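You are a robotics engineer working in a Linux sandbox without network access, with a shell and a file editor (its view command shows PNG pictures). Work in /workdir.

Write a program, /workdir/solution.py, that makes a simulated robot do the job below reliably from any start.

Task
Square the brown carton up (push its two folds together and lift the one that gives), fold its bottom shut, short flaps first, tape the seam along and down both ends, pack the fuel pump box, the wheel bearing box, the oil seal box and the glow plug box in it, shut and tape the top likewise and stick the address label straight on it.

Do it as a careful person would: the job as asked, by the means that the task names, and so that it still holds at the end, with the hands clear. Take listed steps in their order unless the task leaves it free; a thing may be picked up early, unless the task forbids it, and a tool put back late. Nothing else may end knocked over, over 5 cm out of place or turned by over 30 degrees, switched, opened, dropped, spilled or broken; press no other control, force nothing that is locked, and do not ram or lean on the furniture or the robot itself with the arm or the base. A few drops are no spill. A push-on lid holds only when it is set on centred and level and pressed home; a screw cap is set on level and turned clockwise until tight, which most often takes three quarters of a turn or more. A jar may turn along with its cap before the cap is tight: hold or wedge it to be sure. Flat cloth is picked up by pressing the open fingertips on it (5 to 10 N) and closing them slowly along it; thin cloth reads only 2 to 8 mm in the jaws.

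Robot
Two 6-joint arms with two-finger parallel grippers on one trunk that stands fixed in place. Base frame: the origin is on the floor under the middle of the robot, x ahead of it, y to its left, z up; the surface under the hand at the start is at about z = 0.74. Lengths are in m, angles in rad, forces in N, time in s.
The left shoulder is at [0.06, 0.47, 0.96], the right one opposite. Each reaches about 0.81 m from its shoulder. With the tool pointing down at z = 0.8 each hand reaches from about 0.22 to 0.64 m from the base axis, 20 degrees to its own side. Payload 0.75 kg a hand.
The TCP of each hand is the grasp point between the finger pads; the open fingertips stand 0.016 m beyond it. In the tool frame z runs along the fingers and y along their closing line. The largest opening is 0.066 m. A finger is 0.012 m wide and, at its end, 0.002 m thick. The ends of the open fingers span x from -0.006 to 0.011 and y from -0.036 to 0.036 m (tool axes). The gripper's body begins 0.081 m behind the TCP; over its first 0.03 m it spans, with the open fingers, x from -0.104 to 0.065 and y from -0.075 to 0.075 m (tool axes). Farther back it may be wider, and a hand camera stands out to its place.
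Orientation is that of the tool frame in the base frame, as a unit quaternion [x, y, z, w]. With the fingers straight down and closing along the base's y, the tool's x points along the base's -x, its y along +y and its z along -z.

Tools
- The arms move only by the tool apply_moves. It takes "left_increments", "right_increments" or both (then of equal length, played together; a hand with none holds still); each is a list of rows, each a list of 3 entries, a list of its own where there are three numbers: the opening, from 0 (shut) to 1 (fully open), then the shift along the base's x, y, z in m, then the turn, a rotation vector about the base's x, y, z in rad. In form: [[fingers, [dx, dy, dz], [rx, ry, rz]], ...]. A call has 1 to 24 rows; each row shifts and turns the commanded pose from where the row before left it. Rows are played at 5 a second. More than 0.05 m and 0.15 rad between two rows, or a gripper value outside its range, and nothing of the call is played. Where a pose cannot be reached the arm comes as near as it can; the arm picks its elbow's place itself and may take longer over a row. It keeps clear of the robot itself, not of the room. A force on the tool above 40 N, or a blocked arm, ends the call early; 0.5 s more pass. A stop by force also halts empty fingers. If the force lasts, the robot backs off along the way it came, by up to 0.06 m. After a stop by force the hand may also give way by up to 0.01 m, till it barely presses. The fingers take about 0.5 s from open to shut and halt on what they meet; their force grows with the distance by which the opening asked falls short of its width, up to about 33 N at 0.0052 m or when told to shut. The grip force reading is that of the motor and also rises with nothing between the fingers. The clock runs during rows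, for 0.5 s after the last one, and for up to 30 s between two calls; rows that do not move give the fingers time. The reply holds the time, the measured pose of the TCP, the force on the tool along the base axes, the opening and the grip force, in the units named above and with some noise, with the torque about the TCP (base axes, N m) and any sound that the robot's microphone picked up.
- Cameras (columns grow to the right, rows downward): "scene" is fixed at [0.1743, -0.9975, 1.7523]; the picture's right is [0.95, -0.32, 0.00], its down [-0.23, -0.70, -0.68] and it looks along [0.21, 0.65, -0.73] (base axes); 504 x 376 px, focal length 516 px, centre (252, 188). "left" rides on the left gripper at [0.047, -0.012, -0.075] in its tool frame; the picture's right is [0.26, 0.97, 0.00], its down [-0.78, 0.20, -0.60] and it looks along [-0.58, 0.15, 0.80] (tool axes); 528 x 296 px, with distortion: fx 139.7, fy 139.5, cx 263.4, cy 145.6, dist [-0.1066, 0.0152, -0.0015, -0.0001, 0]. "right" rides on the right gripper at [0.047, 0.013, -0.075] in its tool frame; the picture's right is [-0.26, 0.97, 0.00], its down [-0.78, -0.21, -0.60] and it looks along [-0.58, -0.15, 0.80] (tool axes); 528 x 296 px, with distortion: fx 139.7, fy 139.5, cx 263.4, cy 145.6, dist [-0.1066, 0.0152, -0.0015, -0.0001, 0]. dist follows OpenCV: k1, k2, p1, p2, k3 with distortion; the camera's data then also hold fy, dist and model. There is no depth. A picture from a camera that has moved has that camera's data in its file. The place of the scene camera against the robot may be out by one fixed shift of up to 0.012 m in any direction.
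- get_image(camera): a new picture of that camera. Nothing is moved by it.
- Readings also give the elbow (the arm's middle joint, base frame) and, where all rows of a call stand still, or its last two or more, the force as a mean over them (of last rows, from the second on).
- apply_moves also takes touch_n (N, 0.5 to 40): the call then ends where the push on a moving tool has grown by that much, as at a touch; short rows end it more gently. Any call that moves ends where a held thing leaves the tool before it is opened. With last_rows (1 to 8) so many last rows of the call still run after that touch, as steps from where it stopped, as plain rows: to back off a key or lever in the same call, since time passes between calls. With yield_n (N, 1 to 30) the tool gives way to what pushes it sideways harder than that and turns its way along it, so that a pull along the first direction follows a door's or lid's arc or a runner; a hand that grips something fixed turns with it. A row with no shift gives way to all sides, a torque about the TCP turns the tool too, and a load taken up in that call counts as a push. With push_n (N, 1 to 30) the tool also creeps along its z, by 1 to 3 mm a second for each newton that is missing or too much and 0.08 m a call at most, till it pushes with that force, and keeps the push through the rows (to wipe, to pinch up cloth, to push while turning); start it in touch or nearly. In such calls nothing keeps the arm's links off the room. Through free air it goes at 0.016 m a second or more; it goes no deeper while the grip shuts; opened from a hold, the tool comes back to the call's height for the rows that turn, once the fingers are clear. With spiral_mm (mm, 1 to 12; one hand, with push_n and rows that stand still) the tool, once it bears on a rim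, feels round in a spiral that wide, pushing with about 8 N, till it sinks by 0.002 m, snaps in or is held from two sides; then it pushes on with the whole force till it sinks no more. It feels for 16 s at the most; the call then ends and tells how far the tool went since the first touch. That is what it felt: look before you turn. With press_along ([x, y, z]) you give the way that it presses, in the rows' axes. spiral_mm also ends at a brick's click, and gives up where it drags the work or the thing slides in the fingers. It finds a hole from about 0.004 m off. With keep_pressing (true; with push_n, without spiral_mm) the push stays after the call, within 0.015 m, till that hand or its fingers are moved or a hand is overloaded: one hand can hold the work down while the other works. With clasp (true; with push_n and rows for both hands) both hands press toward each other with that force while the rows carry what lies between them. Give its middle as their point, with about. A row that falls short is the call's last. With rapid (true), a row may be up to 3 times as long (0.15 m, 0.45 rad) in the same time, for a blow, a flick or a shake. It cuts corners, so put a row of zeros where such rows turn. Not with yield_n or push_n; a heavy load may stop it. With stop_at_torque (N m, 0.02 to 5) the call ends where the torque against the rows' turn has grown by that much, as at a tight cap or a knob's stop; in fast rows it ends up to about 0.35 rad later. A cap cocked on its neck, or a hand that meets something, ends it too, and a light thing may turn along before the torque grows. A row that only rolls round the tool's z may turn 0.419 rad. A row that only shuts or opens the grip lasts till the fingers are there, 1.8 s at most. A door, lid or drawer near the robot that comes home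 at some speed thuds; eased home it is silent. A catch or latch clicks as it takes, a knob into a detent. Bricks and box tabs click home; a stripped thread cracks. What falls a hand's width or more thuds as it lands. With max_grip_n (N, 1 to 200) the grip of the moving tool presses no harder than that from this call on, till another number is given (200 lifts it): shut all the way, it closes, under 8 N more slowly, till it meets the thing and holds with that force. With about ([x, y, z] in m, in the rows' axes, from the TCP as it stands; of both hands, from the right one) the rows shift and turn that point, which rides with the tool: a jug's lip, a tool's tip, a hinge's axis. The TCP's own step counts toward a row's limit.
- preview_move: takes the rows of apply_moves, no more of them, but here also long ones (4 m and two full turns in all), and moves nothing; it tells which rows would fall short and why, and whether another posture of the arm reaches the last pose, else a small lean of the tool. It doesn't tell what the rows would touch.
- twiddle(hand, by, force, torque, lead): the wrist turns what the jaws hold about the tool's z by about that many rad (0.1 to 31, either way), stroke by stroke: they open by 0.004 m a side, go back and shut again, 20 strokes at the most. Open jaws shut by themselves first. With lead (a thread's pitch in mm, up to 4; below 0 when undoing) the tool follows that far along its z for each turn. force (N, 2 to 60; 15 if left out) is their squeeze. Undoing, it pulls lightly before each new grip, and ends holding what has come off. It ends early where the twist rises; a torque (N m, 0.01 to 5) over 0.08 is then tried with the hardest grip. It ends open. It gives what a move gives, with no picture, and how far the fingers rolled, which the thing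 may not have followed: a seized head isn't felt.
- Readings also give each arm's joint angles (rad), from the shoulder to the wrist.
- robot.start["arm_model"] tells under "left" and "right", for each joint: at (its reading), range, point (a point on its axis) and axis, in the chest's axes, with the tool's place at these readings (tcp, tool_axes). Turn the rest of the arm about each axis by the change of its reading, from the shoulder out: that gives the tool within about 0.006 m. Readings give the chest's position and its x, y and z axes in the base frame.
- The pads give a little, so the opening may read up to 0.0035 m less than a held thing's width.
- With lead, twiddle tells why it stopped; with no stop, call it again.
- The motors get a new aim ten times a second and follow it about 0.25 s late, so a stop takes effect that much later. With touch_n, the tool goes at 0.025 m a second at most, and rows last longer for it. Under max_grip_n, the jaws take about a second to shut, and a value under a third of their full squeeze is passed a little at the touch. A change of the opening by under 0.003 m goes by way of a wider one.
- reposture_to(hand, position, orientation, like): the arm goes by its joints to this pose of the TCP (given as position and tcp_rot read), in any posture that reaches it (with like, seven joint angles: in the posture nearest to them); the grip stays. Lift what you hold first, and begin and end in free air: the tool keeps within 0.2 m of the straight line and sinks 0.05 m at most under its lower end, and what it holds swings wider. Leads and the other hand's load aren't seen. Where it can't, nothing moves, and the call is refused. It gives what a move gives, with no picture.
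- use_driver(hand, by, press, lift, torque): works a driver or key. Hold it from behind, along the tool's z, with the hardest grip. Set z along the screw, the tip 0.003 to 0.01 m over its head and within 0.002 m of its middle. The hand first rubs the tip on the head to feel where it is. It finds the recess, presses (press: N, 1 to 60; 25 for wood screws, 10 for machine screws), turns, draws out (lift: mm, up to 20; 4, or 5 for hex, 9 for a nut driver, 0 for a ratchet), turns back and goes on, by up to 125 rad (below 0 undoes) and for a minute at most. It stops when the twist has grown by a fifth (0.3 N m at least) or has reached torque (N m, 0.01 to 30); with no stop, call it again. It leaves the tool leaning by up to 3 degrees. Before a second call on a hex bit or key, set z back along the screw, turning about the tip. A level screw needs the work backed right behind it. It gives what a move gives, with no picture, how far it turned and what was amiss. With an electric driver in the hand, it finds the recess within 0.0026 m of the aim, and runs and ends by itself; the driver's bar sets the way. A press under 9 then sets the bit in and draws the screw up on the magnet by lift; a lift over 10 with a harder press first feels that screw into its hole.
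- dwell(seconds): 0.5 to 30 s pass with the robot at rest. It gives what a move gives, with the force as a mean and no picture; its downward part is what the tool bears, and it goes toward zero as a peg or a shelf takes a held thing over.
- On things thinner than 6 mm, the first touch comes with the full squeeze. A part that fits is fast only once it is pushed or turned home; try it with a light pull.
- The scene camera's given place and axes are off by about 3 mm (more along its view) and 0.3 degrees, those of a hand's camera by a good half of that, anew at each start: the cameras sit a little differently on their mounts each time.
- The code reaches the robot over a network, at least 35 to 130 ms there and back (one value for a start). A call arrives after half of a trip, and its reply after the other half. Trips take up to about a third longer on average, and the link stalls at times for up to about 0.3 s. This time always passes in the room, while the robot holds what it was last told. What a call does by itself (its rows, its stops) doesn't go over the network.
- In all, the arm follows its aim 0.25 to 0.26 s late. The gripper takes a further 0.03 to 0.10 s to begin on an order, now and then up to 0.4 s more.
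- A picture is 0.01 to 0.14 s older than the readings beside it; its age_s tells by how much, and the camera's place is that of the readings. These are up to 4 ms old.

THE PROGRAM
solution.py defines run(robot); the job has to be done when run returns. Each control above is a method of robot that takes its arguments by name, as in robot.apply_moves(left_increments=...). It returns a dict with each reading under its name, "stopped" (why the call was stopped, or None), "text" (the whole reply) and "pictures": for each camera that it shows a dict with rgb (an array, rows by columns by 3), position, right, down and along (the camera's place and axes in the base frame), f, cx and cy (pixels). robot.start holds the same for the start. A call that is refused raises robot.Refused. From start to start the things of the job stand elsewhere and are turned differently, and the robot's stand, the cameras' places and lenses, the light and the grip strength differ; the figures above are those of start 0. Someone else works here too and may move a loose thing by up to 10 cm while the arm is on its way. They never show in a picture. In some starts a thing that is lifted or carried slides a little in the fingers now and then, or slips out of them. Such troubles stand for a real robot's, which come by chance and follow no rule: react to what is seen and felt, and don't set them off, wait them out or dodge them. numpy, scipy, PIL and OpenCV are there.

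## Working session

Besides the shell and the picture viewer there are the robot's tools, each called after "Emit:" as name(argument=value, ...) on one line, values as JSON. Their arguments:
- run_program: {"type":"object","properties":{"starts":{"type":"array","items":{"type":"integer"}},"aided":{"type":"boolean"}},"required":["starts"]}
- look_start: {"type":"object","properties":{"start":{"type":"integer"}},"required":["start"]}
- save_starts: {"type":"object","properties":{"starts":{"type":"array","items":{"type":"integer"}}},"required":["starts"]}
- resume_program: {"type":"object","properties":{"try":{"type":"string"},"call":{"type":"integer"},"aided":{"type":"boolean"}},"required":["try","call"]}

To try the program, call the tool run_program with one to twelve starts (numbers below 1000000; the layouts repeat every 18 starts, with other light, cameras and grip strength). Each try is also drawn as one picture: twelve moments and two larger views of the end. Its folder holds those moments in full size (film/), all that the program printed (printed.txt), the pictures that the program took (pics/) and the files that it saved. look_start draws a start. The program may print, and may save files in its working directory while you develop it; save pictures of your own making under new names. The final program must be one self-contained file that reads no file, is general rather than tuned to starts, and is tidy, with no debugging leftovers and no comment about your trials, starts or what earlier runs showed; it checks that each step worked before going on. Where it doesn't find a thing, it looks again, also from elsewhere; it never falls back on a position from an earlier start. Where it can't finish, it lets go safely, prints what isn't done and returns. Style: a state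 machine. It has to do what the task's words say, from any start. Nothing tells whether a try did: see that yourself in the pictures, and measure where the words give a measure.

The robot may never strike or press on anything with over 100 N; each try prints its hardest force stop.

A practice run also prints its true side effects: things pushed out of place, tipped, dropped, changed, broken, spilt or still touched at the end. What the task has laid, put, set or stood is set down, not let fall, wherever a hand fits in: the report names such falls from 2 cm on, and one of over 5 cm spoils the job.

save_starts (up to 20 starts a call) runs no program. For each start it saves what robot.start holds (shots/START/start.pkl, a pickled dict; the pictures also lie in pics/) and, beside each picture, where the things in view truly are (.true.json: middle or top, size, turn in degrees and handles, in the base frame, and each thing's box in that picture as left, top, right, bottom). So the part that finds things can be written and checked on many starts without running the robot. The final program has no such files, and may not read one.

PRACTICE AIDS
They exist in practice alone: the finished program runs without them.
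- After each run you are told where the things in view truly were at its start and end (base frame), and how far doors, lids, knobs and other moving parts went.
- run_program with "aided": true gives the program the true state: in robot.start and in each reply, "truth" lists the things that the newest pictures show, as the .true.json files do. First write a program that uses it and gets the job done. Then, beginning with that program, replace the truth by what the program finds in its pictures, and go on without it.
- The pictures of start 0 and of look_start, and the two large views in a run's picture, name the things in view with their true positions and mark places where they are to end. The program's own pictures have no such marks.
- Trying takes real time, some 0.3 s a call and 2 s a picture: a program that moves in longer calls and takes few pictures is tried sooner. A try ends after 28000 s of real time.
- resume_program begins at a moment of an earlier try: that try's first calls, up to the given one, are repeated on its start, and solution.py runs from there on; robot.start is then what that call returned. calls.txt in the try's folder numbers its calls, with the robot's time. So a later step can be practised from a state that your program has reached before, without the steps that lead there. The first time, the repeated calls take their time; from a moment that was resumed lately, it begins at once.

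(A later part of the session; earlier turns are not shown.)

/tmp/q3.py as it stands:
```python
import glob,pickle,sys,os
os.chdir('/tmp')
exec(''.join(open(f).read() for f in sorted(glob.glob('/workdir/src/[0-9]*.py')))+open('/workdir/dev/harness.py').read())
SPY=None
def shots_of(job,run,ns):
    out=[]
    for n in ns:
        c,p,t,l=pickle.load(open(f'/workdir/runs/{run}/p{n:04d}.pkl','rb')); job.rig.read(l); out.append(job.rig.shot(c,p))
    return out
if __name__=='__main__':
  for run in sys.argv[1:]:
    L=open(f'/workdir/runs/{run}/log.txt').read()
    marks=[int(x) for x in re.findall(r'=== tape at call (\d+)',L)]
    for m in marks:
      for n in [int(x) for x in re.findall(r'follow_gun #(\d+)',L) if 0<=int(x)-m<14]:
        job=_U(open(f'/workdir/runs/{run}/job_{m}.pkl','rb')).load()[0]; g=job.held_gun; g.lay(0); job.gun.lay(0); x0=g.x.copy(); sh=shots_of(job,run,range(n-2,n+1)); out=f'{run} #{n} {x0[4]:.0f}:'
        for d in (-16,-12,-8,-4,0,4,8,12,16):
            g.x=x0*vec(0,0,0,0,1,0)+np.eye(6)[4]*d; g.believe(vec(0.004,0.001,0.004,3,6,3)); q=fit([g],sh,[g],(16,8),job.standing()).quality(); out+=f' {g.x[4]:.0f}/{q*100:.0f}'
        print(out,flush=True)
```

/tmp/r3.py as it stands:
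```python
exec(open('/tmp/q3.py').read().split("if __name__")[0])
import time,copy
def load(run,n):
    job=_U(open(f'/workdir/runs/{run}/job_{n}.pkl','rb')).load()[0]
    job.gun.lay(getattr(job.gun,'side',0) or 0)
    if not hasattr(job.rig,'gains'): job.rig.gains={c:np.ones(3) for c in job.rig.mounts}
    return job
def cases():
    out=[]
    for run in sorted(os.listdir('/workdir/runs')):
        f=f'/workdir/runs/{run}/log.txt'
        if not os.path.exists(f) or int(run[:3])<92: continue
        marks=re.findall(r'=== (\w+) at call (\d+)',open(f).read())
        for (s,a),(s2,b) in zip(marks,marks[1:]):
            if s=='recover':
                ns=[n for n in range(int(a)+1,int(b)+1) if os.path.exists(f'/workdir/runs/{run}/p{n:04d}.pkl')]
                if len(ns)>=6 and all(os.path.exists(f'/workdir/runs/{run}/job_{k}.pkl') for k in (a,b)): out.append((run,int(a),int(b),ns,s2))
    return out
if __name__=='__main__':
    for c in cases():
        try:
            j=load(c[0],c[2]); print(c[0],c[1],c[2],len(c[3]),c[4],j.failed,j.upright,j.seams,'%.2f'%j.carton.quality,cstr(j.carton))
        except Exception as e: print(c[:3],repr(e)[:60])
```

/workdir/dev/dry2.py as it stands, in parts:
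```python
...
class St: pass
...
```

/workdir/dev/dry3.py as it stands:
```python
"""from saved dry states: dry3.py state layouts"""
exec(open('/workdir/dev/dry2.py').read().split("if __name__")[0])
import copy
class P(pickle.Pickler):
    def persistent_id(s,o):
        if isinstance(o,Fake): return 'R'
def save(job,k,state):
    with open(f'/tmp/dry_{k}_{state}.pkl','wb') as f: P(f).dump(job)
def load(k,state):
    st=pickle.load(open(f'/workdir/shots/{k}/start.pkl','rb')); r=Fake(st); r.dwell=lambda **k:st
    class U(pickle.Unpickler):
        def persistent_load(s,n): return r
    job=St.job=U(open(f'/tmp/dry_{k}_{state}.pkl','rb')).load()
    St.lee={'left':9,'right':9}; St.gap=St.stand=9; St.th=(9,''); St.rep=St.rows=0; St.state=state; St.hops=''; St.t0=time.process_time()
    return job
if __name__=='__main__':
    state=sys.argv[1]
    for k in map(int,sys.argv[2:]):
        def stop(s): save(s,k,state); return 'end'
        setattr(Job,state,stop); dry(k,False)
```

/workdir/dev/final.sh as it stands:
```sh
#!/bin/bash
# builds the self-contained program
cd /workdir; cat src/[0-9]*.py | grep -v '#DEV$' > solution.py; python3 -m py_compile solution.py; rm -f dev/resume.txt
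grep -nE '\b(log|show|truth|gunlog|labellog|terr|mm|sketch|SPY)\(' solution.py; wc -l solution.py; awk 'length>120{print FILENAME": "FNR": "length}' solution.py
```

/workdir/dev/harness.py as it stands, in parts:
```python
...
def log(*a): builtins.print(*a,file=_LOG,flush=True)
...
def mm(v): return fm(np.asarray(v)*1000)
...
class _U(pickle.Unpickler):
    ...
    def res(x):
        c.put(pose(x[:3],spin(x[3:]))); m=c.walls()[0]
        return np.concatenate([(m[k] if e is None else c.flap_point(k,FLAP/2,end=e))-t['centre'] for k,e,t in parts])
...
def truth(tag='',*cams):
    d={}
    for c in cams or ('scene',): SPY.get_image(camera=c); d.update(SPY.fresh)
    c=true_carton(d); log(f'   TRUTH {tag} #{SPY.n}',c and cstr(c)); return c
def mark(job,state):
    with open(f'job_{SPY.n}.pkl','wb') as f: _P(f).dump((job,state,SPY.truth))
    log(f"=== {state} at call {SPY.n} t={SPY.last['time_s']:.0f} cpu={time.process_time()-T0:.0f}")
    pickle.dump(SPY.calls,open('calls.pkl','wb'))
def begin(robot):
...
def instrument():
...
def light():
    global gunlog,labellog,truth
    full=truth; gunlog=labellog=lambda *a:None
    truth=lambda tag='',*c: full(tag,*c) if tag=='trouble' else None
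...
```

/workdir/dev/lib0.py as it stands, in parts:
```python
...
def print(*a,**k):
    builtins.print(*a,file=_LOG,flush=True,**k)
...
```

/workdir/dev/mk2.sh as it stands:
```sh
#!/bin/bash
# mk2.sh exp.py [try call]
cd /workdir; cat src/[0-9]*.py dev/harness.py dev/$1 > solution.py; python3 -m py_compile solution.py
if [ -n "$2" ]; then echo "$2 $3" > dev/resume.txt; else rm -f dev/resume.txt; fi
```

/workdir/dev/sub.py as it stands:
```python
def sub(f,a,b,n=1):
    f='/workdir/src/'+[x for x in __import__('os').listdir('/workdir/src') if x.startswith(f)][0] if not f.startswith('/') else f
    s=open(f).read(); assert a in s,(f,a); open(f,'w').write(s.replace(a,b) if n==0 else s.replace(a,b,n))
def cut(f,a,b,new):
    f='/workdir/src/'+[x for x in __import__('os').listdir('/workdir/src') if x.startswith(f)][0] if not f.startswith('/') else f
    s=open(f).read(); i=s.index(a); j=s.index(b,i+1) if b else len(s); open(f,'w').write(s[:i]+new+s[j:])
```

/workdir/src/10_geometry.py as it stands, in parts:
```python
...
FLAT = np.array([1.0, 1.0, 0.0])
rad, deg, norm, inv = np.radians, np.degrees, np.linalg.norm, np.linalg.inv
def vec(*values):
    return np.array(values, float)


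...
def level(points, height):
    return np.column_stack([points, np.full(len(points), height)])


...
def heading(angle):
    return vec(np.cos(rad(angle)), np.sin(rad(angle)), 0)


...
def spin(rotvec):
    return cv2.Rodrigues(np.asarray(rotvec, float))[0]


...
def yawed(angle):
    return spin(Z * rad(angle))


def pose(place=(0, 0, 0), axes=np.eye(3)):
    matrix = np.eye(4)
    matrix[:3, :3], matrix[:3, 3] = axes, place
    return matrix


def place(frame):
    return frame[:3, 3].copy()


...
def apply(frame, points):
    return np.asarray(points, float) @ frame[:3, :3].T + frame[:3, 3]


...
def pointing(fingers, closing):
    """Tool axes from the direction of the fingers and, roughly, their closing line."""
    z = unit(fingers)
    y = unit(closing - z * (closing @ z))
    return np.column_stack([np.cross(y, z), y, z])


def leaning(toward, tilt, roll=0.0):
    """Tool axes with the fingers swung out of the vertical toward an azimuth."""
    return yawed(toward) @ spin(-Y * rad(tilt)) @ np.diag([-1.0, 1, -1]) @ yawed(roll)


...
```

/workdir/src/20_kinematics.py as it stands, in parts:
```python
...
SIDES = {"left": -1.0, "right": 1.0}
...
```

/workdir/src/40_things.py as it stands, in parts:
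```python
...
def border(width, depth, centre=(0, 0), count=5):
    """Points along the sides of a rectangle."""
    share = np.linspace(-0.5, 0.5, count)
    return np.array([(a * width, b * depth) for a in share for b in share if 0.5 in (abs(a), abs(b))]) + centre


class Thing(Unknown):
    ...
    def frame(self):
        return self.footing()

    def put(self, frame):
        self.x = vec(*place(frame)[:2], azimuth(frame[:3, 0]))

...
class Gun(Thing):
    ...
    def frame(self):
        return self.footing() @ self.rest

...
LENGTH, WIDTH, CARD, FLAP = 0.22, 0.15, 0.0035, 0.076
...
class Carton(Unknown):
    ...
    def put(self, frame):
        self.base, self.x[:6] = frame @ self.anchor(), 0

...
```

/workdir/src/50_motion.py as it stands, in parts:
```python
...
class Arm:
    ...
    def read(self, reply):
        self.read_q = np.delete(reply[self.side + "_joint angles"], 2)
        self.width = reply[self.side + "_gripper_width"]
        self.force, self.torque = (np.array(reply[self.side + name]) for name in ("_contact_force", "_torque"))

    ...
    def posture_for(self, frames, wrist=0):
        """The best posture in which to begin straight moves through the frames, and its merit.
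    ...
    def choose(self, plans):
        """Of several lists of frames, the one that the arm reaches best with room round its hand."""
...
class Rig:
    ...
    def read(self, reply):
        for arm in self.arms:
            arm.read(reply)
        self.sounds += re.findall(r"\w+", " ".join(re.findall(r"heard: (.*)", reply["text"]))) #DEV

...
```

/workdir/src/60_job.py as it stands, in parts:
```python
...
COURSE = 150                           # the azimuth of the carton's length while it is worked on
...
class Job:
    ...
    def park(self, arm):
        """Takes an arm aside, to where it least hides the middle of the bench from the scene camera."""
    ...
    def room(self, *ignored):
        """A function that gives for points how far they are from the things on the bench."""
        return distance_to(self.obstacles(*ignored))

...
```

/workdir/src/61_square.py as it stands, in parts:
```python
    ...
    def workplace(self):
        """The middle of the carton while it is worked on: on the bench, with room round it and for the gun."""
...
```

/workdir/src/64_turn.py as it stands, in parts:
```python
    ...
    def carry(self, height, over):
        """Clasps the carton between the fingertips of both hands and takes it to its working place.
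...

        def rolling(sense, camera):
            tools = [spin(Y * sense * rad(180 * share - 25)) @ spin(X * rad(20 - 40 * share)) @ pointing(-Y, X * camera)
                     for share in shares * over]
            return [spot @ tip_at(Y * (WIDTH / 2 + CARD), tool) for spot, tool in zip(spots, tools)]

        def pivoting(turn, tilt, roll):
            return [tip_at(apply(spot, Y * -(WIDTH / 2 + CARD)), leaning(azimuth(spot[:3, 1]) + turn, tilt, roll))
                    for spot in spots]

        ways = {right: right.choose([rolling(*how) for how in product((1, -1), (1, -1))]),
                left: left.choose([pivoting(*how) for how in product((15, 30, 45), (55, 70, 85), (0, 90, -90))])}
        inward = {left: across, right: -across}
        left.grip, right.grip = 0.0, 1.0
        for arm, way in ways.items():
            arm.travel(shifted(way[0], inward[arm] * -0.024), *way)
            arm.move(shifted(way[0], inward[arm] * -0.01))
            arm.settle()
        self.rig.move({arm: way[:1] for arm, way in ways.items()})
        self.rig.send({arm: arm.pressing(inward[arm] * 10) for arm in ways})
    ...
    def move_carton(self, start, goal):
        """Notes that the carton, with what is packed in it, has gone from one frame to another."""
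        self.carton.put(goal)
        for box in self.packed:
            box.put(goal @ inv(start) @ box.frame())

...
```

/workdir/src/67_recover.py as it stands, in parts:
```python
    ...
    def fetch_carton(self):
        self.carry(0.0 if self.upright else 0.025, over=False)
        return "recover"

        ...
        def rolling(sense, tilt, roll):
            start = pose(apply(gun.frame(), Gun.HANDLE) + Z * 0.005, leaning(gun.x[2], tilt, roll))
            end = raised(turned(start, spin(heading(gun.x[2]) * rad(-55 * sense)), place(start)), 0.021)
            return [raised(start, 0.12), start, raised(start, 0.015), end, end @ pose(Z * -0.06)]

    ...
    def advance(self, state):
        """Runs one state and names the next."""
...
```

```bash
cd /workdir; python3 - <<'E'
exec(open('/workdir/dev/sub.py').read())
sub('64','''        def rolling(sense, camera):
            tools = [spin(Y * sense * rad(180 * share - 25)) @ spin(X * rad(20 - 40 * share)) @ pointing(-Y, X * camera)
                     for share in shares * over]
''','''        def rolling(sense, camera, dip):
            tools = [spin(Y * sense * rad(180 * share - 25 * over)) @ spin(X * rad(dip - 40 * share))
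                     @ pointing(-Y, X * camera) for share in shares * over]
''')
sub('64','''        ways = {right: right.choose([rolling(*how) for how in product((1, -1), (1, -1))]),
''','''        rolls = product((1, -1), (1, -1), [20]) if over else product([0], (1, -1), (20, 30, 40, 50))
        ways = {right: right.choose([rolling(*how) for how in rolls]),
''')
E
cat > dev/x13.py <<'E'
def run(robot):
    global COURSE
    light(); job,state=begin(robot); instrument(); ct=job.carton; f0=ct.frame(); station=job.station
    for a in job.rig.arms: job.park(a)
    SH={'fold_short':((-0.07,0.06,0),-15),'take_label':((0.05,-0.07,0),18),'spread':((-0.03,-0.09,0),20),'turn_over':((-0.065,0.07,0),12)}[state]
    job.workplace=lambda: station+vec(*SH[0]); COURSE=150+SH[1]
    try: job.carry(0 if job.upright else 0.025,False)
    except Trouble as e: log('setup trouble',e)
    del job.workplace; COURSE=150; job.station=station; job.move_carton(ct.frame(),f0); truth('trouble')
    job.failed=state; state='recover'; n=0
    while state!='done' and (n:=n+1)<9:
        state=job.advance(state); mark(job,state)
        if state in('take_gun','pack'): break
    log([(b.name,mm(b.x[:2])) for b in job.packed]); truth('trouble')
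E
grep "^===" runs/098_start6/log.txt | awk '{print $2,$5}' | tr '\n' ';'; cat > /tmp/r7.py <<'E'
exec(open('/tmp/r3.py').read().split("if __name__=='__main__':\n    for c in cases")[0])
E
sed -n 1,60p dev/dry4.py
```

```text
lay_out 31;take_flap 31;lift 64;square_up 67;stand_up 94;fold_short 110;fold_long 133;shut 160;take_gun 195;recover 215;fold_long 261;shut 285;take_gun 320;tape 341;put_gun_back 425;check_tape 439;turn_over 447;spread 485;pack 515;pack 546;pack 569;pack 575;pack 612;pack 645;pack 683;pack 712;pack 752;pack 778;pack 818;fold_short 818;fold_long 844;shut 868;take_gun 903;tape 922;put_gun_back 1003;check_tape 1016;take_label 1024;lay_label 1040;press_label 1053;check_label 1077;done 1080;exec(open('/workdir/dev/dry3.py').read().rsplit("if __name__",1)[0])
```

```bash
cd /workdir; cut -c1-220 dev/dry3.py; head -c 2500 dev/dry2.py
```

```text
"""from saved dry states: dry3.py state layouts"""
exec(open('/workdir/dev/dry2.py').read().split("if __name__")[0])
import copy
class P(pickle.Pickler):
    def persistent_id(s,o):
        if isinstance(o,Fake): return 'R'
def save(job,k,state):
    with open(f'/tmp/dry_{k}_{state}.pkl','wb') as f: P(f).dump(job)
def load(k,state):
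    st=pickle.load(open(f'/workdir/shots/{k}/start.pkl','rb')); r=Fake(st); r.dwell=lambda **k:st
    class U(pickle.Unpickler):
        def persistent_load(s,n): return r
    job=St.job=U(open(f'/tmp/dry_{k}_{state}.pkl','rb')).load()
    St.lee={'left':9,'right':9}; St.gap=St.stand=9; St.th=(9,''); St.rep=St.rows=0; St.state=state; St.hops=''; St.t0=time.process_time()
    return job
if __name__=='__main__':
    state=sys.argv[1]
    for k in map(int,sys.argv[2:]):
        def stop(s): save(s,k,state); return 'end'
        setattr(Job,state,stop); dry(k,False)
"""kinematic dry run: python dry2.py layouts... ; perfect tracking, no vision"""
import glob,json,pickle,sys,time,os,traceback
exec(''.join(open(f).read() for f in sorted(glob.glob('/workdir/src/[0-9]*.py'))))
_o=open('/workdir/dev/offl.py').read().split('\n'); exec('\n'.join(_o[2:]))
WORLD=pickle.load(open('/workdir/dev/world.pkl','rb')) if os.path.exists('/workdir/dev/world.pkl') else {}
class St: pass
def note(rig,arms):
    for a in arms:
        a.read_q=a.aim_q.copy(); a.width=max(a.grip*OPENING,getattr(a,'fakew',0.0024))
        St.lee[a.side]=min(St.lee[a.side],leeway(a.aim_q))
    b=[a.balls(a.aim_q) for a in rig.arms]
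    e=[x[:42] for x in b] if St.state in('square_up','turn_over','stand_up') else b
    St.gap=min(St.gap,(norm(e[0][:,None,:3]-e[1][:,:3],axis=2)-e[0][:,None,3]-e[1][:,3]).min())
    if St.state in('square_up','stand_up'): b=e
    d=distance_to([STAND]); St.stand=min(St.stand,min((d(x[:,:3])-x[:,3]).min() for x in b))
    j=St.job; ts=[t for t in j.standing() if t is not j.carton and t is not j.flat and t not in j.packed and t is not getattr(j,'target',None)]
    for t in ts:
        d=distance_to(t.blocks()); g=min((d(x[:,:3])-x[:,3]).min() for x in b)
        if g<St.th[0]: St.th=(g,t.name[:4])
def play(s,joints):
    for qs in zip(*joints.values()):
        for a,q in zip(joints,qs): a.aim_q=np.array(q)
        note(s,joints); St.rows+=1
Rig.play=play; Rig.send=lambda s,c:None
def rep(s,q): s.aim_q=q; s.read_q=q.copy(); St.rep+=1
Arm.reposture=rep; Arm.settle=lambda *a,**k:None
def feel(s,d,limit,*a,**k): s.shift(d*limit*0.45); return True
Arm.feel=feel
Job.follow=lambda *a,**k:None; Job.find_again=lambda *a,**k:0.0; Job.look=lambda *a:[]
if os.path.exists('/workdir/dev/drypatch.py'): exec(open('/workdir/dev/drypatch.py').read())
def dry(k,verbose):
    st=pickle.load(open(f'/workdir/shots/{k}/start.pkl','rb')); job=St.job=Job(Fake(st)); th=truth_of(k); job.rig.robot.dwell=lambda **k:st
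    job.eye=np.array(st['pictures']['scene']['position']); job.left_end=0.2; job.edge=bench_edge([job.rig.shot('scene',st['pictures']['scene'])])
    for t in job.things:
        x=true_x(t,th); x=WORLD.get(k,{}).get(t.name) if x is None else x
        t.found=True; t.x=np.array(x if x is not None else (0.5,-0.55,8) if t is job.gun else (0.79,-0.2,-90),float)
    for a in job.rig.arms: a.aim_q=a.read_q=a.posture_for([pose((0.36,-0.27*SIDES[a.side],1.03),leaning(0,10))])[0]
    state='lay_out'; out=f'{k} edge {job.edge:.3f}: '; n=0
    while hasat
```

```bash
cd /workdir; ls /tmp/dry_*_*.pkl | sed 's/.*_[0-9]*_//' | sort | uniq -c; cat > dev/h9.py <<'E'
"""fetch_carton, dry: h9.py seed n"""
exec(open('/workdir/dev/dry3.py').read().rsplit("if __name__",1)[0])
rng=np.random.default_rng(int(sys.argv[1])); res=[]
for i in range(int(sys.argv[2])):
    k=rng.integers(18); job=load(k,'pack'); ct=job.carton; St.state='turn_over'
    up=rng.random()<0.5; job.station=job.workplace(); job.upright=bool(up)
    d=heading(rng.uniform(0,360))*rng.uniform(0.03,0.13); t=rng.uniform(-22,22)
    ct.put(pose((job.station+d)+Z*(0.792 if up else 0.866),yawed(COURSE+t)))
    if not up: ct.x[7:]=(52,88,52,88,0,0,0,0)
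    rim=apply(ct.frame(),level(border(LENGTH,WIDTH),0))*FLAT+Z*0.76
    if job.room(ct)(rim).min()<0.005 or place(ct.frame())[0]<job.edge+0.03: continue
    for a in job.rig.arms: a.grip=1.0; a.aim_q=a.read_q=a.posture_for([pose((0.36,-0.27*SIDES[a.side],1.03),leaning(0,10))])[0]
    try: job.fetch_carton(); r='ok'
    except Trouble as e: r=str(e)
    res.append(r=='ok' and St.stand>-0.005 and St.th[0]>-0.005)
    if not res[-1]: print(k,'up' if up else 'dn',(job.station+d)[:2].round(3),'%.0f'%t,r,'stand %.0f'%(St.stand*1000),'%.0f %s'%(St.th[0]*1000,St.th[1]),flush=True)
print(sum(res),len(res))
E
(python3 dev/h9.py 0 60 > /tmp/a.txt 2>&1 & python3 dev/h9.py 1 60 > /tmp/b.txt 2>&1; wait); cat /tmp/a.txt /tmp/b.txt
```

```text
     18 pack.pkl
      8 take_gun.pkl
11 dn [ 0.307 -0.266] 2 ok stand -20 61 tape
10 dn [ 0.498 -0.216] -21 the left arm does not reach [ 0.58 -0.14  0.85] stand 85 144 tape
17 up [ 0.373 -0.284] -8 the left arm does not reach [ 0.44 -0.19  0.83] stand 10 31 tape
8 up [ 0.335 -0.238] -5 ok stand -6 38 tape
12 up [ 0.258 -0.154] -12 ok stand -15 42 oil 
6 up [ 0.366 -0.174] -18 ok stand 12 -22 oil 
3 up [ 0.454 -0.161] 4 ok stand 74 -6 oil 
15 dn [ 0.419 -0.283] -9 the left arm does not reach [ 0.49 -0.19  0.85] stand 43 85 tape
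7 dn [ 0.292 -0.266] -16 no free way for the right arm stand 9000 9000 
7 dn [ 0.454 -0.198] -19 the left arm does not reach [ 0.54 -0.12  0.85] stand 56 123 tape
4 up [ 0.376 -0.341] -16 the left arm does not reach [ 0.46 -0.26  0.83] stand 12 64 tape
5 dn [ 0.392 -0.268] -10 the left arm does not reach [ 0.46 -0.18  0.85] stand 19 86 tape
8 dn [ 0.447 -0.258] -7 the left arm does not reach [ 0.51 -0.16  0.85] stand 84 59 tape
17 dn [ 0.506 -0.234] 11 the left arm does not reach [ 0.54 -0.12  0.85] stand 85 16 tape
12 up [ 0.281 -0.201] -18 no free way for the right arm stand 9000 9000 
17 up [ 0.478 -0.258] 18 the left arm does not reach [ 0.49 -0.15  0.83] stand 85 9 tape
8 up [ 0.422 -0.261] -8 the left arm does not reach [ 0.49 -0.17  0.83] stand 44 28 tape
36 53
9 up [ 0.416 -0.265] 2 the left arm does not reach [ 0.46 -0.16  0.83] stand 73 42 tape
3 dn [ 0.512 -0.227] 2 the left arm does not reach [ 0.56 -0.12  0.85] stand 85 62 tape
16 up [ 0.483 -0.218] -17 the left arm does not reach [ 0.56 -0.14  0.83] stand 85 57 tape
4 dn [ 0.428 -0.313] 18 the left arm does not reach [ 0.45 -0.2   0.85] stand 85 15 tape
6 up [ 0.479 -0.294] 17 the left arm does not reach [ 0.5  -0.18  0.83] stand 85 0 tape
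16 dn [ 0.458 -0.308] 7 the left arm does not reach [ 0.5  -0.2   0.85] stand 85 24 tape
2 up [ 0.41  -0.142] -8 no free way for the left arm stand 55 167 tape
13 up [ 0.351 -0.199] -16 ok stand -8 63 oil 
2 dn [ 0.489 -0.282] 4 the left arm does not reach [ 0.54 -0.18  0.85] stand 85 71 tape
10 up [ 0.343 -0.295] -15 the left arm does not reach [ 0.42 -0.21  0.83] stand 7 115 tape
0 dn [ 0.458 -0.141] -16 ok stand 74 -9 addr
17 up [ 0.436 -0.158] -18 the left arm does not reach [ 0.51 -0.07  0.83] stand 62 112 tape
10 dn [ 0.33  -0.291] -21 no free way for the right arm stand 9000 9000 
0 dn [ 0.451 -0.15 ] -21 the left arm does not reach [ 0.54 -0.08  0.85] stand 77 165 whee
16 up [ 0.514 -0.187] -19 the left arm does not reach [ 0.6  -0.11  0.83] stand 85 111 tape
38 53
```

```bash
cd /workdir; dev/mk2.sh x13.py 098_start6 818
```

```text
(no output)
```

Emit:
resume_program(try="098_start6", call=818, aided=true)

```text
start 6: the program ran to its end; ended at 1401 s after 205 calls; force stops 0; side effects: sp carton back top is still touched; sp carton front top is still touched; picture: runs/112_start6/film.png
truly, at the start (base frame, m): fuel pump box middle [0.494, 0.2, 0.76], turned -114.0 degrees; brown carton inside top [0.432, -0.158, 0.818], turned -83.0 degrees; wheel bearing box middle [0.39, 0.116, 0.752], turned -63.0 degrees; oil seal box middle [0.478, 0.039, 0.756], turned 173.0 degrees; glow plug box middle [0.392, 0.223, 0.754], turned 106.0 degrees; address label middle [0.6, 0.175, 0.815], turned -97.0 degrees; brown carton left bottom flap middle [0.387, -0.129, 0.748], turned to 0.0 degrees (shut 90.0, open 0.0); brown carton front bottom flap middle [0.388, -0.164, 0.742], turned to 0.0 degrees (shut 90.0, open 0.0); brown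 carton left wall middle [0.471, -0.118, 0.748], turned to 2.0 degrees (shut 90.0, open 0.0); brown carton back bottom flap middle [0.406, -0.313, 0.751], turned to 0.0 degrees (shut 90.0, open 0.0); brown carton left top flap middle [0.556, -0.107, 0.748], turned to 0.0 degrees (shut 90.0, open 0.0); brown carton back wall middle [0.495, -0.301, 0.751], turned to 178.0 degrees (shut 90.0, open 0.0); brown carton right bottom flap middle [0.415, -0.347, 0.744], turned to -0.0 degrees (shut 90.0, open 0.0); brown carton front top flap middle [0.564, -0.142, 0.742], turned to 0.0 degrees (shut 90.0, open 0.0); label feeder middle [0.625, 0.172, 0.777], turned -97.0 degrees; brown carton right wall middle [0.499, -0.337, 0.744], turned to 2.0 degrees (shut 90.0, open 0.0)
truly, at the end (base frame, m): brown carton middle [0.457, -0.135, 0.792], turned -29.0 degrees; brown carton inside top [0.42, -0.202, 0.748], turned -29.0 degrees; brown carton left top flap middle [0.359, -0.167, 0.839], turned to 90.0 degrees (shut 90.0, open 0.0); brown carton front top flap middle [0.439, -0.168, 0.843], turned to 89.5 degrees (shut 90.0, open 0.0); brown carton back top flap middle [0.407, -0.239, 0.843], turned to 90.3 degrees (shut 90.0, open 0.0); brown carton back wall middle [0.388, -0.273, 0.792], turned to 92.5 degrees (shut 90.0, open 0.0); brown carton right top flap middle [0.486, -0.241, 0.839], turned to 90.0 degrees (shut 90.0, open 0.0); brown carton right wall middle [0.521, -0.258, 0.792], turned to 87.5 degrees (shut 90.0, open 0.0); red tape gun middle [0.562, -0.547, 0.769], turned 8.0 degrees; leaflet middle [0.835, -0.279, 0.873], turned -89.0 degrees; label feeder middle [0.625, 0.172, 0.777], turned -97.0 degrees
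truly, parts that move: brown carton left bottom flap turns from 90 (shut) to 0 (open) degrees: 0 at the start, 0 to 129 on the way, 89.7 at the end; brown carton front bottom flap turns from 90 (shut) to 0 (open) degrees: 0 at the start, -5.4 to 90.4 on the way, 90 at the end; brown carton left wall turns from 90 (shut) to 0 (open) degrees: 2 at the start, 2 to 135 on the way, 87.5 at the end; brown carton back bottom flap turns from 90 (shut) to 0 (open) degrees: 0 at the start, -18.8 to 90.3 on the way, 90 at the end; brown carton left top flap turns from 90 (shut) to 0 (open) degrees: 0 at the start, -0.6 to 110.6 on the way, 90 at the end; brown carton back wall turns from 90 (shut) to 0 (open) degrees: 178 at the start, 45 to 178 on the way, 92.5 at the end; brown carton right bottom flap turns from 90 (shut) to 0 (open) degrees: -0 at the start, -0 to 113.4 on the way, 89.7 at the end; brown carton front top flap turns from 90 (shut) to 0 (open) degrees: 0 at the start, -32.8 to 90.4 on the way, 89.5 at the end
```

```bash
cd /workdir; grep -v '^ *wide\|slants' runs/112_start6/log.txt | cut -c1-170 | head -60
```

```text
clasped #836 l (450,-120,829) e(4,2,1) r(-0,-0,1) F(4,5,0) w0.0 lee0.10
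clasped #836 r (357,-282,829) e(0,1,-1) r(-0,0,-0) F(-5,-6,-0) w65.9 lee0.49
moved #837 l (450,-120,828) e(2,3,-1) r(0,0,1) F(-1,13,1) w0.0 lee0.10
moved #837 r (357,-282,829) e(0,1,-1) r(0,0,-0) F(-5,-8,-1) w65.9 lee0.49
moved #838 l (428,-95,829) e(2,3,-1) r(0,-0,1) F(10,0,-1) w0.0 lee0.16
moved #838 r (318,-247,829) e(1,-1,-1) r(0,-0,1) F(-3,-5,-4) w65.9 lee0.36
moved #839 l (406,-73,829) e(2,1,-0) r(0,-0,1) F(9,1,-3) w0.0 lee0.21
moved #839 r (278,-208,830) e(1,-1,-0) r(-0,-0,0) F(-6,-7,-3) w65.9 lee0.34
moved #840 l (406,-72,830) e(2,2,3) r(-0,-0,0) F(3,7,1) w0.0 lee0.21
moved #840 r (278,-207,829) e(1,0,2) r(0,-1,0) F(-8,-10,7) w65.9 lee0.34
      NOTE #842 right hand out of reach, approached as far as the arm can: row 1 (row 1: the arm would meet the robot's body; short by 0.004 m and 0.0 rad)
   TRUTH trouble #847 o(347,-140,792) az-44 w(0.00,0.00,-1.00) th87 U(90,0,90,0) L(-16,0,-23,-0)
   carton [-15.   1. -22.  -1.] 0.31 o(398,-192,792) az135 w(0.00,0.00,1.00) th91 U(-12,10,-28,0) L(90,90,90,90)
   carton [-15.   1. -22.  -1.] 0.52 o(346,-139,792) az135 w(0.00,0.00,1.00) th92 U(-11,0,-16,-1) L(90,90,90,90)
=== fetch_carton at call 880 t=1201 cpu=10
clasped #895 l (410,-65,826) e(5,4,-2) r(0,0,1) F(7,6,-1) w0.0 lee0.21
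clasped #895 r (281,-203,829) e(-1,0,-3) r(-1,1,1) F(-9,-8,4) w65.9 lee0.43
moved #897 l (411,-65,827) e(5,5,-3) r(1,0,1) F(2,10,-2) w0.0 lee0.21
moved #897 r (282,-203,832) e(0,0,-0) r(-1,1,0) F(-6,-6,-7) w65.9 lee0.43
moved #902 l (434,-89,827) e(5,6,-3) r(1,1,1) F(11,2,-5) w0.0 lee0.17
moved #902 r (325,-244,831) e(1,-1,-2) r(-1,0,0) F(-6,-6,-2) w65.9 lee0.45
moved #903 l (457,-117,830) e(4,4,1) r(1,1,0) F(2,8,-2) w0.0 lee0.10
moved #903 r (368,-283,832) e(1,-2,-1) r(-1,-0,0) F(-8,-7,-0) w65.9 lee0.57
moved #904 l (458,-116,828) e(6,4,2) r(1,0,0) F(2,13,-0) w0.0 lee0.10
moved #904 r (370,-283,832) e(3,-2,2) r(-0,-1,0) F(-9,-8,5) w65.9 lee0.58
=== recover at call 910 t=1245 cpu=12
   carton [-11.   0. -16.  -1.] 0.53 o(417,-205,792) az150 w(0.00,0.00,1.00) th93 U(-11,0,-16,-0) L(90,90,90,90)
   carton [-11.   0. -16.  -1.] 0.53 o(417,-205,792) az150 w(0.00,0.00,1.00) th93 U(-11,0,-16,-0) L(90,90,90,90)
=== fold_short at call 943 t=1287 cpu=17
   down? right a short flap (3,5,1)
  follow #956 o(420,-202,792) az150 w(-0.00,0.00,1.00) th93 U(-14,-0,-17,66) L(90,0,90,90) | q0.58 e(-3,-5,-0) r(0,0,-0) th+0 U(1,1,1,1)
   down? right a short flap (6,1,1)
  follow #968 o(420,-202,792) az150 w(-0.00,0.00,1.00) th93 U(-14,63,-17,66) L(90,90,90,90) | q0.60 e(-4,-5,-0) r(0,0,-0) th+0 U(1,-0,1,0)
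=== fold_long at call 968 t=1329 cpu=19
   down? left the first long flap (0,1,-3)
  follow #991 o(423,-203,792) az151 w(-0.00,-0.00,1.00) th93 U(90,90,-17,90) L(90,90,90,90) | q0.58 e(-3,-5,0) r(-0,0,0) th-1 U(-0,0,1,0)
=== shut at call 991 t=1358 cpu=20
   down? right the second long flap (-0,-1,-1)
   down? left the seam (3,1,0)
  follow #1022 o(423,-204,792) az151 w(-0.00,-0.00,1.00) th92 U(90,90,90,90) L(90,90,90,90) | q0.49 e(-3,-5,0) r(-0,0,-0) th+0 U(-2,0,0,-1)
=== take_gun at call 1022 t=1400 cpu=21
[('fuel pump box', '(372,-181)'), ('wheel bearing box', '(375,-183)'), ('oil seal box', '(460,-234)'), ('glow plug box', '(461,-236)')]
   TRUTH trouble #1023 o(423,-204,792) az-29 w(-0.00,-0.00,-1.00) th88 U(90,90,90,90) L(90,90,90,90)
```

```bash
cd /workdir; dev/final.sh; cp solution.py keep/sol_113.py; rm -rf keep/src_113; cp -r src keep/src_113; python3 -m pyflakes solution.py 2>/dev/null | head; diff keep/sol_110.py solution.py | head -150
```

```text
2555 solution.py
1320a1321
> PINCH = pose(axes=into_flap(np.eye(3), 25).T) @ pose((0.006, 0, 0.003))        # the rim of the flap that is held
1330c1331
< RESCUES = ("recover", "fetch_gun", "slide_gun", "tip_gun", "turn_gun")
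---
> RESCUES = ("recover", "fetch_carton", "fetch_gun", "slide_gun", "tip_gun", "turn_gun")
1344c1345
<         self.visits, self.failed, self.borrowed = Counter(), None, None
---
>         self.visits, self.failed, self.borrowed, self.station = Counter(), None, None, None
1443a1445,1446
>         if carton.quality < 0.3:
>             raise Trouble("the carton is not where it should be")
1551c1554
<         self.carton = Carton(right.frame @ pose(axes=into_flap(np.eye(3), 25).T) @ pose((0.006, 0, 0.003)), 6)
---
>         self.carton = Carton(right.frame @ PINCH, 6)
1597c1600
<         room = self.room(self.carton)
---
>         room = self.room(self.carton, *(box for box in self.boxes if self.upright and self.inside(box)))
1610c1613,1614
<         goal = pose(self.workplace() + Z * (BENCH + HINGES[LEFT] + FLAP), yawed(COURSE + (90 - carton.x[6]) * 0.5))
---
>         self.station = self.workplace()
>         goal = pose(self.station + Z * (BENCH + HINGES[LEFT] + FLAP), yawed(COURSE + (90 - carton.x[6]) * 0.5))
1880d1883
<         carton.flaps[UPPER] = 90
1900c1903
<         self.borrowed = None
---
>         carton.flaps[UPPER], self.borrowed = 90, None
1906,1910c1909,1919
<         """Clasps the carton between the fingertips of both hands and rolls it over onto its bottom."""
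<         carton, left, right = self.carton, self.left, self.right
<         start, pivot = carton.frame(), Z * -0.03
<         across, goal = start[:3, 1], pose(self.workplace() + Z * (BENCH + TOP), yawed(COURSE))
<         before, after = start @ pose(pivot), goal @ pose(-pivot)
---
>         self.carry(0.105, over=True)
>         return "spread"
> 
>     def carry(self, height, over):
>         """Clasps the carton between the fingertips of both hands and takes it to its working place.
> 
>         over: whether it is rolled over onto its bottom on the way."""
>         carton, left, right, station = self.carton, self.left, self.right, self.workplace()
>         start, pivot = carton.frame(), Z * (0.03 if self.upright else -0.03)
>         across, goal = start[:3, 1], pose(station + Z * (BENCH + TOP if over else place(start)[2]), yawed(COURSE))
>         before, after = start @ pose(pivot), goal @ pose(-pivot if over else pivot)
1912c1921
<         lifts = np.r_[0, np.full(13, 0.105), -0.003]
---
>         lifts = np.r_[0, np.full(13, height), -0.003]
1917,1919c1926,1928
<         def rolling(sense, camera):
<             tools = [spin(Y * sense * rad(180 * share - 25)) @ spin(X * rad(20 - 40 * share)) @ pointing(-Y, X * camera)
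<                      for share in shares]
---
>         def rolling(sense, camera, dip):
>             tools = [spin(Y * sense * rad(180 * share - 25 * over)) @ spin(X * rad(dip - 40 * share))
>                      @ pointing(-Y, X * camera) for share in shares * over]
1923,1924c1932,1933
<             tool = leaning(azimuth(across) + turn, tilt, roll)
<             return [tip_at(apply(spot, Y * -(WIDTH / 2 + CARD)), tool) for spot in spots]
---
>             return [tip_at(apply(spot, Y * -(WIDTH / 2 + CARD)), leaning(azimuth(spot[:3, 1]) + turn, tilt, roll))
>                     for spot in spots]
1926c1935,1936
<         ways = {right: right.choose([rolling(*how) for how in product((1, -1), (1, -1))]),
---
>         rolls = product((1, -1), (1, -1), [20]) if over else product([0], (1, -1), (20, 30, 40, 50))
>         ways = {right: right.choose([rolling(*how) for how in rolls]),
1940c1950
<                       for frame, share in zip(ways[left], shares)]
---
>                       for frame, share in zip(ways[left], shares * over)]
1947,1949c1957,1961
<         carton.x[6:] = 180 - carton.x[6], *carton.flaps[LOWER, [LEFT, FAR, RIGHT, NEAR]], 90, 90, 90, 90
<         carton.put(goal)
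<         self.upright = True
---
>         if over:
>             carton.x[6:] = 180 - carton.x[6], *carton.flaps[LOWER, [LEFT, FAR, RIGHT, NEAR]], 90, 90, 90, 90
>             self.upright = True
>         self.move_carton(start, goal)
>         self.station = station
1952,1953c1964,1969
<         self.follow(self.look("right", "left", "scene"), shift=0.012, turn=4, corner=1.5, flaps=3)
<         return "spread"
---
> 
>     def move_carton(self, start, goal):
>         """Notes that the carton, with what is packed in it, has gone from one frame to another."""
>         self.carton.put(goal)
>         for box in self.packed:
>             box.put(goal @ inv(start) @ box.frame())
1957a1974
>         self.follow(self.look("right", "left", "scene"), shift=0.012, turn=4, corner=1.5, flaps=3)
2288a2306
>             self.carton.base, self.carton.x[:6] = right.frame @ PINCH, 0
2309c2327,2336
<         return self.find_gun(shots) if self.failed in SEALING else RESUME.get(self.failed, self.failed)
---
>         step = self.find_gun(shots) if self.failed in SEALING else RESUME.get(self.failed, self.failed)
>         shift, swing = difference(self.carton.frame(), pose(self.station, yawed(COURSE)))
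>         shoved = norm(shift * FLAT) > 0.03 or norm(swing) > rad(8)
>         if shoved and step not in RESCUES and self.visits["fetch_carton"] < 4:
>             return "fetch_carton"
>         return "spread" if step == "turn_over" and self.upright else step
> 
>     def fetch_carton(self):
>         self.carry(0.0 if self.upright else 0.025, over=False)
>         return "recover"
2382c2409,2410
<         carton = self.carton
---
>         """Looks for the carton where it was and all round there; the last picture is the scene camera's."""
>         carton, others = self.carton, self.standing(self.carton)
2386c2414
<         base, before, trials = carton.base, carton.x.copy(), []
---
>         frame, shape, trials = carton.frame(), carton.x[6:].copy(), []
2388c2416
<         if self.failed in SEALING and self.seams <= self.upright:
---
>         if self.failed in SEALING and self.seams <= self.upright or self.failed == "check_tape":
2390,2396c2418,2442
<         for guess in guesses:
<             carton.base, carton.x = base, before.copy()
<             carton.flaps[UPPER] = guess
<             self.follow(shots, shift=0.025, turn=10, corner=2, flaps=15)
<             self.follow(shots, corner=1.5, flaps=6)
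<             trials.append((carton.quality, carton.base, carton.x.copy()))
<         _, carton.base, carton.x = max(trials, key=first)
---
> 
>         def suppose(frame, flaps):
>             carton.x[6:], carton.flaps[UPPER] = shape, flaps
>             carton.put(frame)
> 
>         def sighting(shift, flaps):
>             suppose(shifted(frame, shift), flaps)
>             carton.believe(np.r_[FLAT * 0.04, Z * 15, np.zeros(9)])
>             fit([carton], shots[-1:], [carton], (30, 14, 8), others)
>             return Evidence([carton], shots, [], 5, others).quality(), carton.frame()
> 
>         for flaps in guesses:
>             _, sighted = max((sighting(shift, flaps) for shift in level(patch(0.3, 0.3, count=5), 0)), key=first)
>             for start in (frame, sighted):
```

Emit:
run_program(starts=[124,125,126,127,128,129,130,131,132,133,134,135])

```text
start 124: the program ran to its end; ended at 1309 s after 946 calls; force stops 0; side effects: none; picture: runs/113_start124/film.png
truly, at the start (base frame, m): fuel pump box middle [0.494, 0.179, 0.76], turned -130.0 degrees; brown carton inside top [0.43, -0.077, 0.818], turned -90.0 degrees; wheel bearing box middle [0.329, 0.095, 0.752], turned 90.0 degrees; oil seal box middle [0.417, 0.077, 0.756], turned -160.0 degrees; glow plug box middle [0.358, 0.207, 0.754], turned -109.0 degrees; address label middle [0.61, 0.183, 0.815], turned -90.0 degrees; brown carton front bottom flap middle [0.386, -0.077, 0.742], turned to 0.0 degrees (shut 90.0, open 0.0); brown carton back bottom flap middle [0.386, -0.227, 0.751], turned to 0.0 degrees (shut 90.0, open 0.0); brown carton left bottom flap middle [0.39, -0.042, 0.748], turned to 0.0 degrees (shut 90.0, open 0.0); brown carton left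 wall middle [0.475, -0.042, 0.748], turned to 2.0 degrees (shut 90.0, open 0.0); brown carton back wall middle [0.475, -0.227, 0.751], turned to 178.0 degrees (shut 90.0, open 0.0); brown carton right wall middle [0.475, -0.262, 0.744], turned to 2.0 degrees (shut 90.0, open 0.0); label feeder middle [0.636, 0.183, 0.777], turned -90.0 degrees; brown carton left top flap middle [0.56, -0.042, 0.748], turned to 0.0 degrees (shut 90.0, open 0.0)
truly, at the end (base frame, m): brown carton middle [0.44, -0.127, 0.792], turned -28.0 degrees; address label middle [0.42, -0.178, 0.845], turned -119.0 degrees; red tape gun middle [0.522, -0.492, 0.769], turned 10.0 degrees; label feeder middle [0.636, 0.183, 0.777], turned -90.0 degrees; folded blue t-shirt middle [0.509, -0.847, 0.769], turned -89.0 degrees; folded blue t-shirt middle [0.526, -0.842, 0.749], turned -91.0 degrees; brown carton back wall middle [0.372, -0.265, 0.792], turned to 92.5 degrees (shut 90.0, open 0.0); brown carton back top flap middle [0.39, -0.231, 0.843], turned to 89.9 degrees (shut 90.0, open 0.0)
truly, parts that move: brown carton front bottom flap turns from 90 (shut) to 0 (open) degrees: 0 at the start, -5.9 to 90.4 on the way, 90 at the end; brown carton back bottom flap turns from 90 (shut) to 0 (open) degrees: 0 at the start, -27.7 to 90.3 on the way, 90 at the end; brown carton left bottom flap turns from 90 (shut) to 0 (open) degrees: 0 at the start, 0 to 115.3 on the way, 89.7 at the end; brown carton left wall turns from 90 (shut) to 0 (open) degrees: 2 at the start, 2 to 135 on the way, 87.5 at the end; brown carton back wall turns from 90 (shut) to 0 (open) degrees: 178 at the start, 45 to 178 on the way, 92.5 at the end; brown carton right wall turns from 90 (shut) to 0 (open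) degrees: 2 at the start, 2 to 135 on the way, 87.5 at the end; brown carton left top flap turns from 90 (shut) to 0 (open) degrees: 0 at the start, -1 to 110.6 on the way, 89.7 at the end; brown carton back top flap turns from 90 (shut) to 0 (open) degrees: 0 at the start, -46.7 to 90.3 on the way, 89.9 at the end
take_flap: the right hand missed the flap

start 125: the program ran to its end; ended at 1252 s after 852 calls; force stops 0; side effects: none; picture: runs/113_start125/film.png
truly, at the start (base frame, m): brown carton middle [0.414, -0.131, 0.742], turned -59.0 degrees; fuel pump box middle [0.538, 0.199, 0.76], turned 98.0 degrees; brown carton inside top [0.376, -0.154, 0.818], turned -59.0 degrees; wheel bearing box middle [0.326, 0.071, 0.752], turned -90.0 degrees; oil seal box middle [0.414, 0.127, 0.756], turned 150.0 degrees; glow plug box middle [0.313, 0.199, 0.754], turned 93.0 degrees; address label middle [0.587, 0.053, 0.815], turned -79.0 degrees; brown carton left bottom flap middle [0.323, -0.145, 0.748], turned to 0.0 degrees (shut 90.0, open 0.0); brown carton front bottom flap middle [0.338, -0.177, 0.742], turned to 0.0 degrees (shut 90.0, open 0.0); brown carton left wall middle [0.396, -0.101, 0.748], turned to 2.0 degrees (shut 90.0, open 0.0); brown carton left top flap middle [0.468, -0.057, 0.748], turned to 0.0 degrees (shut 90.0, open 0.0); brown carton back bottom flap middle [0.416, -0.305, 0.751], turned to 0.0 degrees (shut 90.0, open 0.0); brown carton front top flap middle [0.49, -0.085, 0.742], turned to 0.0 degrees (shut 90.0, open 0.0); brown carton back wall middle [0.492, -0.259, 0.751], turned to 178.0 degrees (shut 90.0, open 0.0); brown carton back top flap middle [0.568, -0.213, 0.751], turned to 0.0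 degrees (shut 90.0, open 0.0); label feeder middle [0.612, 0.058, 0.777], turned -79.0 degrees
truly, at the end (base frame, m): brown carton middle [0.417, -0.14, 0.792], turned -29.0 degrees; address label middle [0.396, -0.187, 0.845], turned -119.0 degrees; brown carton back top flap middle [0.366, -0.243, 0.843], turned to 90.0 degrees (shut 90.0, open 0.0); brown carton front top flap middle [0.398, -0.173, 0.843], turned to 90.1 degrees (shut 90.0, open 0.0); brown carton left top flap middle [0.319, -0.171, 0.839], turned to 89.8 degrees (shut 90.0, open 0.0); brown carton back wall middle [0.347, -0.277, 0.792], turned to 92.5 degrees (shut 90.0, open 0.0); brown carton left wall middle [0.285, -0.153, 0.792], turned to 87.5 degrees (shut 90.0, open 0.0); red tape gun middle [0.586, -0.516, 0.769], turned 8.0 degrees
truly, parts that move: brown carton left bottom flap turns from 90 (shut) to 0 (open) degrees: 0 at the start, 0 to 111.5 on the way, 89.7 at the end; brown carton front bottom flap turns from 90 (shut) to 0 (open) degrees: 0 at the start, -6 to 90.4 on the way, 90 at the end; brown carton left wall turns from 90 (shut) to 0 (open) degrees: 2 at the start, 2 to 135 on the way, 87.5 at the end; brown carton left top flap turns from 90 (shut) to 0 (open) degrees: 0 at the start, -1 to 110.6 on the way, 89.8 at the end; brown carton back bottom flap turns from 90 (shut) to 0 (open) degrees: 0 at the start, -19.9 to 90.3 on the way, 90 at the end; brown carton front top flap turns from 90 (shut) to 0 (open) degrees: 0 at the start, -36.2 to 90.4 on the way, 90.1 at the end; brown carton back wall turns from 90 (shut) to 0 (open) degrees: 178 at the start, 45 to 178 on the way, 92.5 at the end; brown carton back top flap turns from 90 (shut) to 0 (open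) degrees: 0 at the start, -46.2 to 90.3 on the way, 90 at the end

start 126: the program ran to its end; ended at 1458 s after 1060 calls; force stops 1, the hardest at 40 N; side effects: none; picture: runs/113_start126/film.png
truly, at the start (base frame, m): fuel pump box middle [0.496, 0.192, 0.76], turned 41.0 degrees; brown carton inside top [0.406, -0.223, 0.818], turned -90.0 degrees; wheel bearing box middle [0.351, 0.012, 0.752], turned -42.0 degrees; oil seal box middle [0.542, -0.032, 0.756], turned -81.0 degrees; glow plug box middle [0.384, 0.192, 0.754], turned -143.0 degrees; address label middle [0.61, 0.083, 0.815], turned -90.0 degrees; brown carton left bottom flap middle [0.366, -0.188, 0.748], turned to 0.0 degrees (shut 90.0, open 0.0); brown carton front bottom flap middle [0.362, -0.223, 0.742], turned to 0.0 degrees (shut 90.0, open 0.0); brown carton back bottom flap middle [0.362, -0.373, 0.751], turned to 0.0 degrees (shut 90.0, open 0.0); brown carton left wall middle [0.451, -0.188, 0.748], turned to 2.0 degrees (shut 90.0, open 0.0); brown carton back wall middle [0.451, -0.373, 0.751], turned to 178.0 degrees (shut 90.0, open 0.0); brown carton right bottom flap middle [0.366, -0.408, 0.744], turned to -0.0 degrees (shut 90.0, open 0.0); brown carton right wall middle [0.451, -0.408, 0.744], turned to 2.0 degrees (shut 90.0, open 0.0); brown carton left top flap middle [0.536, -0.188, 0.748], turned to 0.0 degrees (shut 90.0, open 0.0); label feeder middle [0.636, 0.083, 0.777], turned -90.0 degrees; brown carton back top flap middle [0.54, -0.373, 0.751], turned to 0.0 degrees (shut 90.0, open 0.0)
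truly, at the end (base frame, m): brown carton middle [0.45, -0.147, 0.792], turned -30.0 degrees; address label middle [0.429, -0.193, 0.845], turned -119.0 degrees; brown carton right top flap middle [0.478, -0.254, 0.839], turned to 89.9 degrees (shut 90.0, open 0.0); brown carton back top flap middle [0.399, -0.251, 0.843], turned to 90.1 degrees (shut 90.0, open 0.0); brown carton front top flap middle [0.431, -0.181, 0.843], turned to 90.2 degrees (shut 90.0, open 0.0); brown carton back wall middle [0.38, -0.284, 0.792], turned to 92.5 degrees (shut 90.0, open 0.0); brown carton right wall middle [0.512, -0.271, 0.792], turned to 87.5 degrees (shut 90.0, open 0.0); brown carton left top flap middle [0.352, -0.178, 0.839], turned to 89.9 degrees (shut 90.0, open 0.0); brown carton left wall middle [0.318, -0.16, 0.792], turned to 87.5 degrees (shut 90.0, open 0.0); red tape gun middle [0.527, -0.59, 0.769], turned 10.0 degrees; label feeder middle [0.636, 0.083, 0.777], turned -90.0 degrees
truly, parts that move: brown carton left bottom flap turns from 90 (shut) to 0 (open) degrees: 0 at the start, 0 to 120 on the way, 89.7 at the end; brown carton front bottom flap turns from 90 (shut) to 0 (open) degrees: 0 at the start, -5.2 to 90.3 on the way, 90 at the end; brown carton back bottom flap turns from 90 (shut) to 0 (open) degrees: 0 at the start, -25 to 90.3 on the way, 90 at the end; brown carton left wall turns from 90 (shut) to 0 (open) degrees: 2 at the start, 2 to 135 on the way, 87.5 at the end; brown carton back wall turns from 90 (shut) to 0 (open) degrees: 178 at the start, 45 to 178 on the way, 92.5 at the end; brown carton right bottom flap turns from 90 (shut) to 0 (open) degrees: -0 at the start, -0.1 to 114 on the way, 89.7 at the end; brown carton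 right wall turns from 90 (shut) to 0 (open) degrees: 2 at the start, 2 to 135 on the way, 87.5 at the end; brown carton left top flap turns from 90 (shut) to 0 (open) degrees: 0 at the start, -0.8 to 110.7 on the way, 89.9 at the end
fold_short: a move was cut short (stopped in row 1 (right hand): the force on the tool passed its limit at 40 N (the readings are from after the stop); the commanded pose is now the measured one)
pack: a move was cut short (stopped in row 2 (left hand): the held thing left the tool; the commanded pose is now the measured one)

start 127: the program ran to its end; ended at 1906 s after 1253 calls; force stops 0; side effects: none; picture: runs/113_start127/film.png
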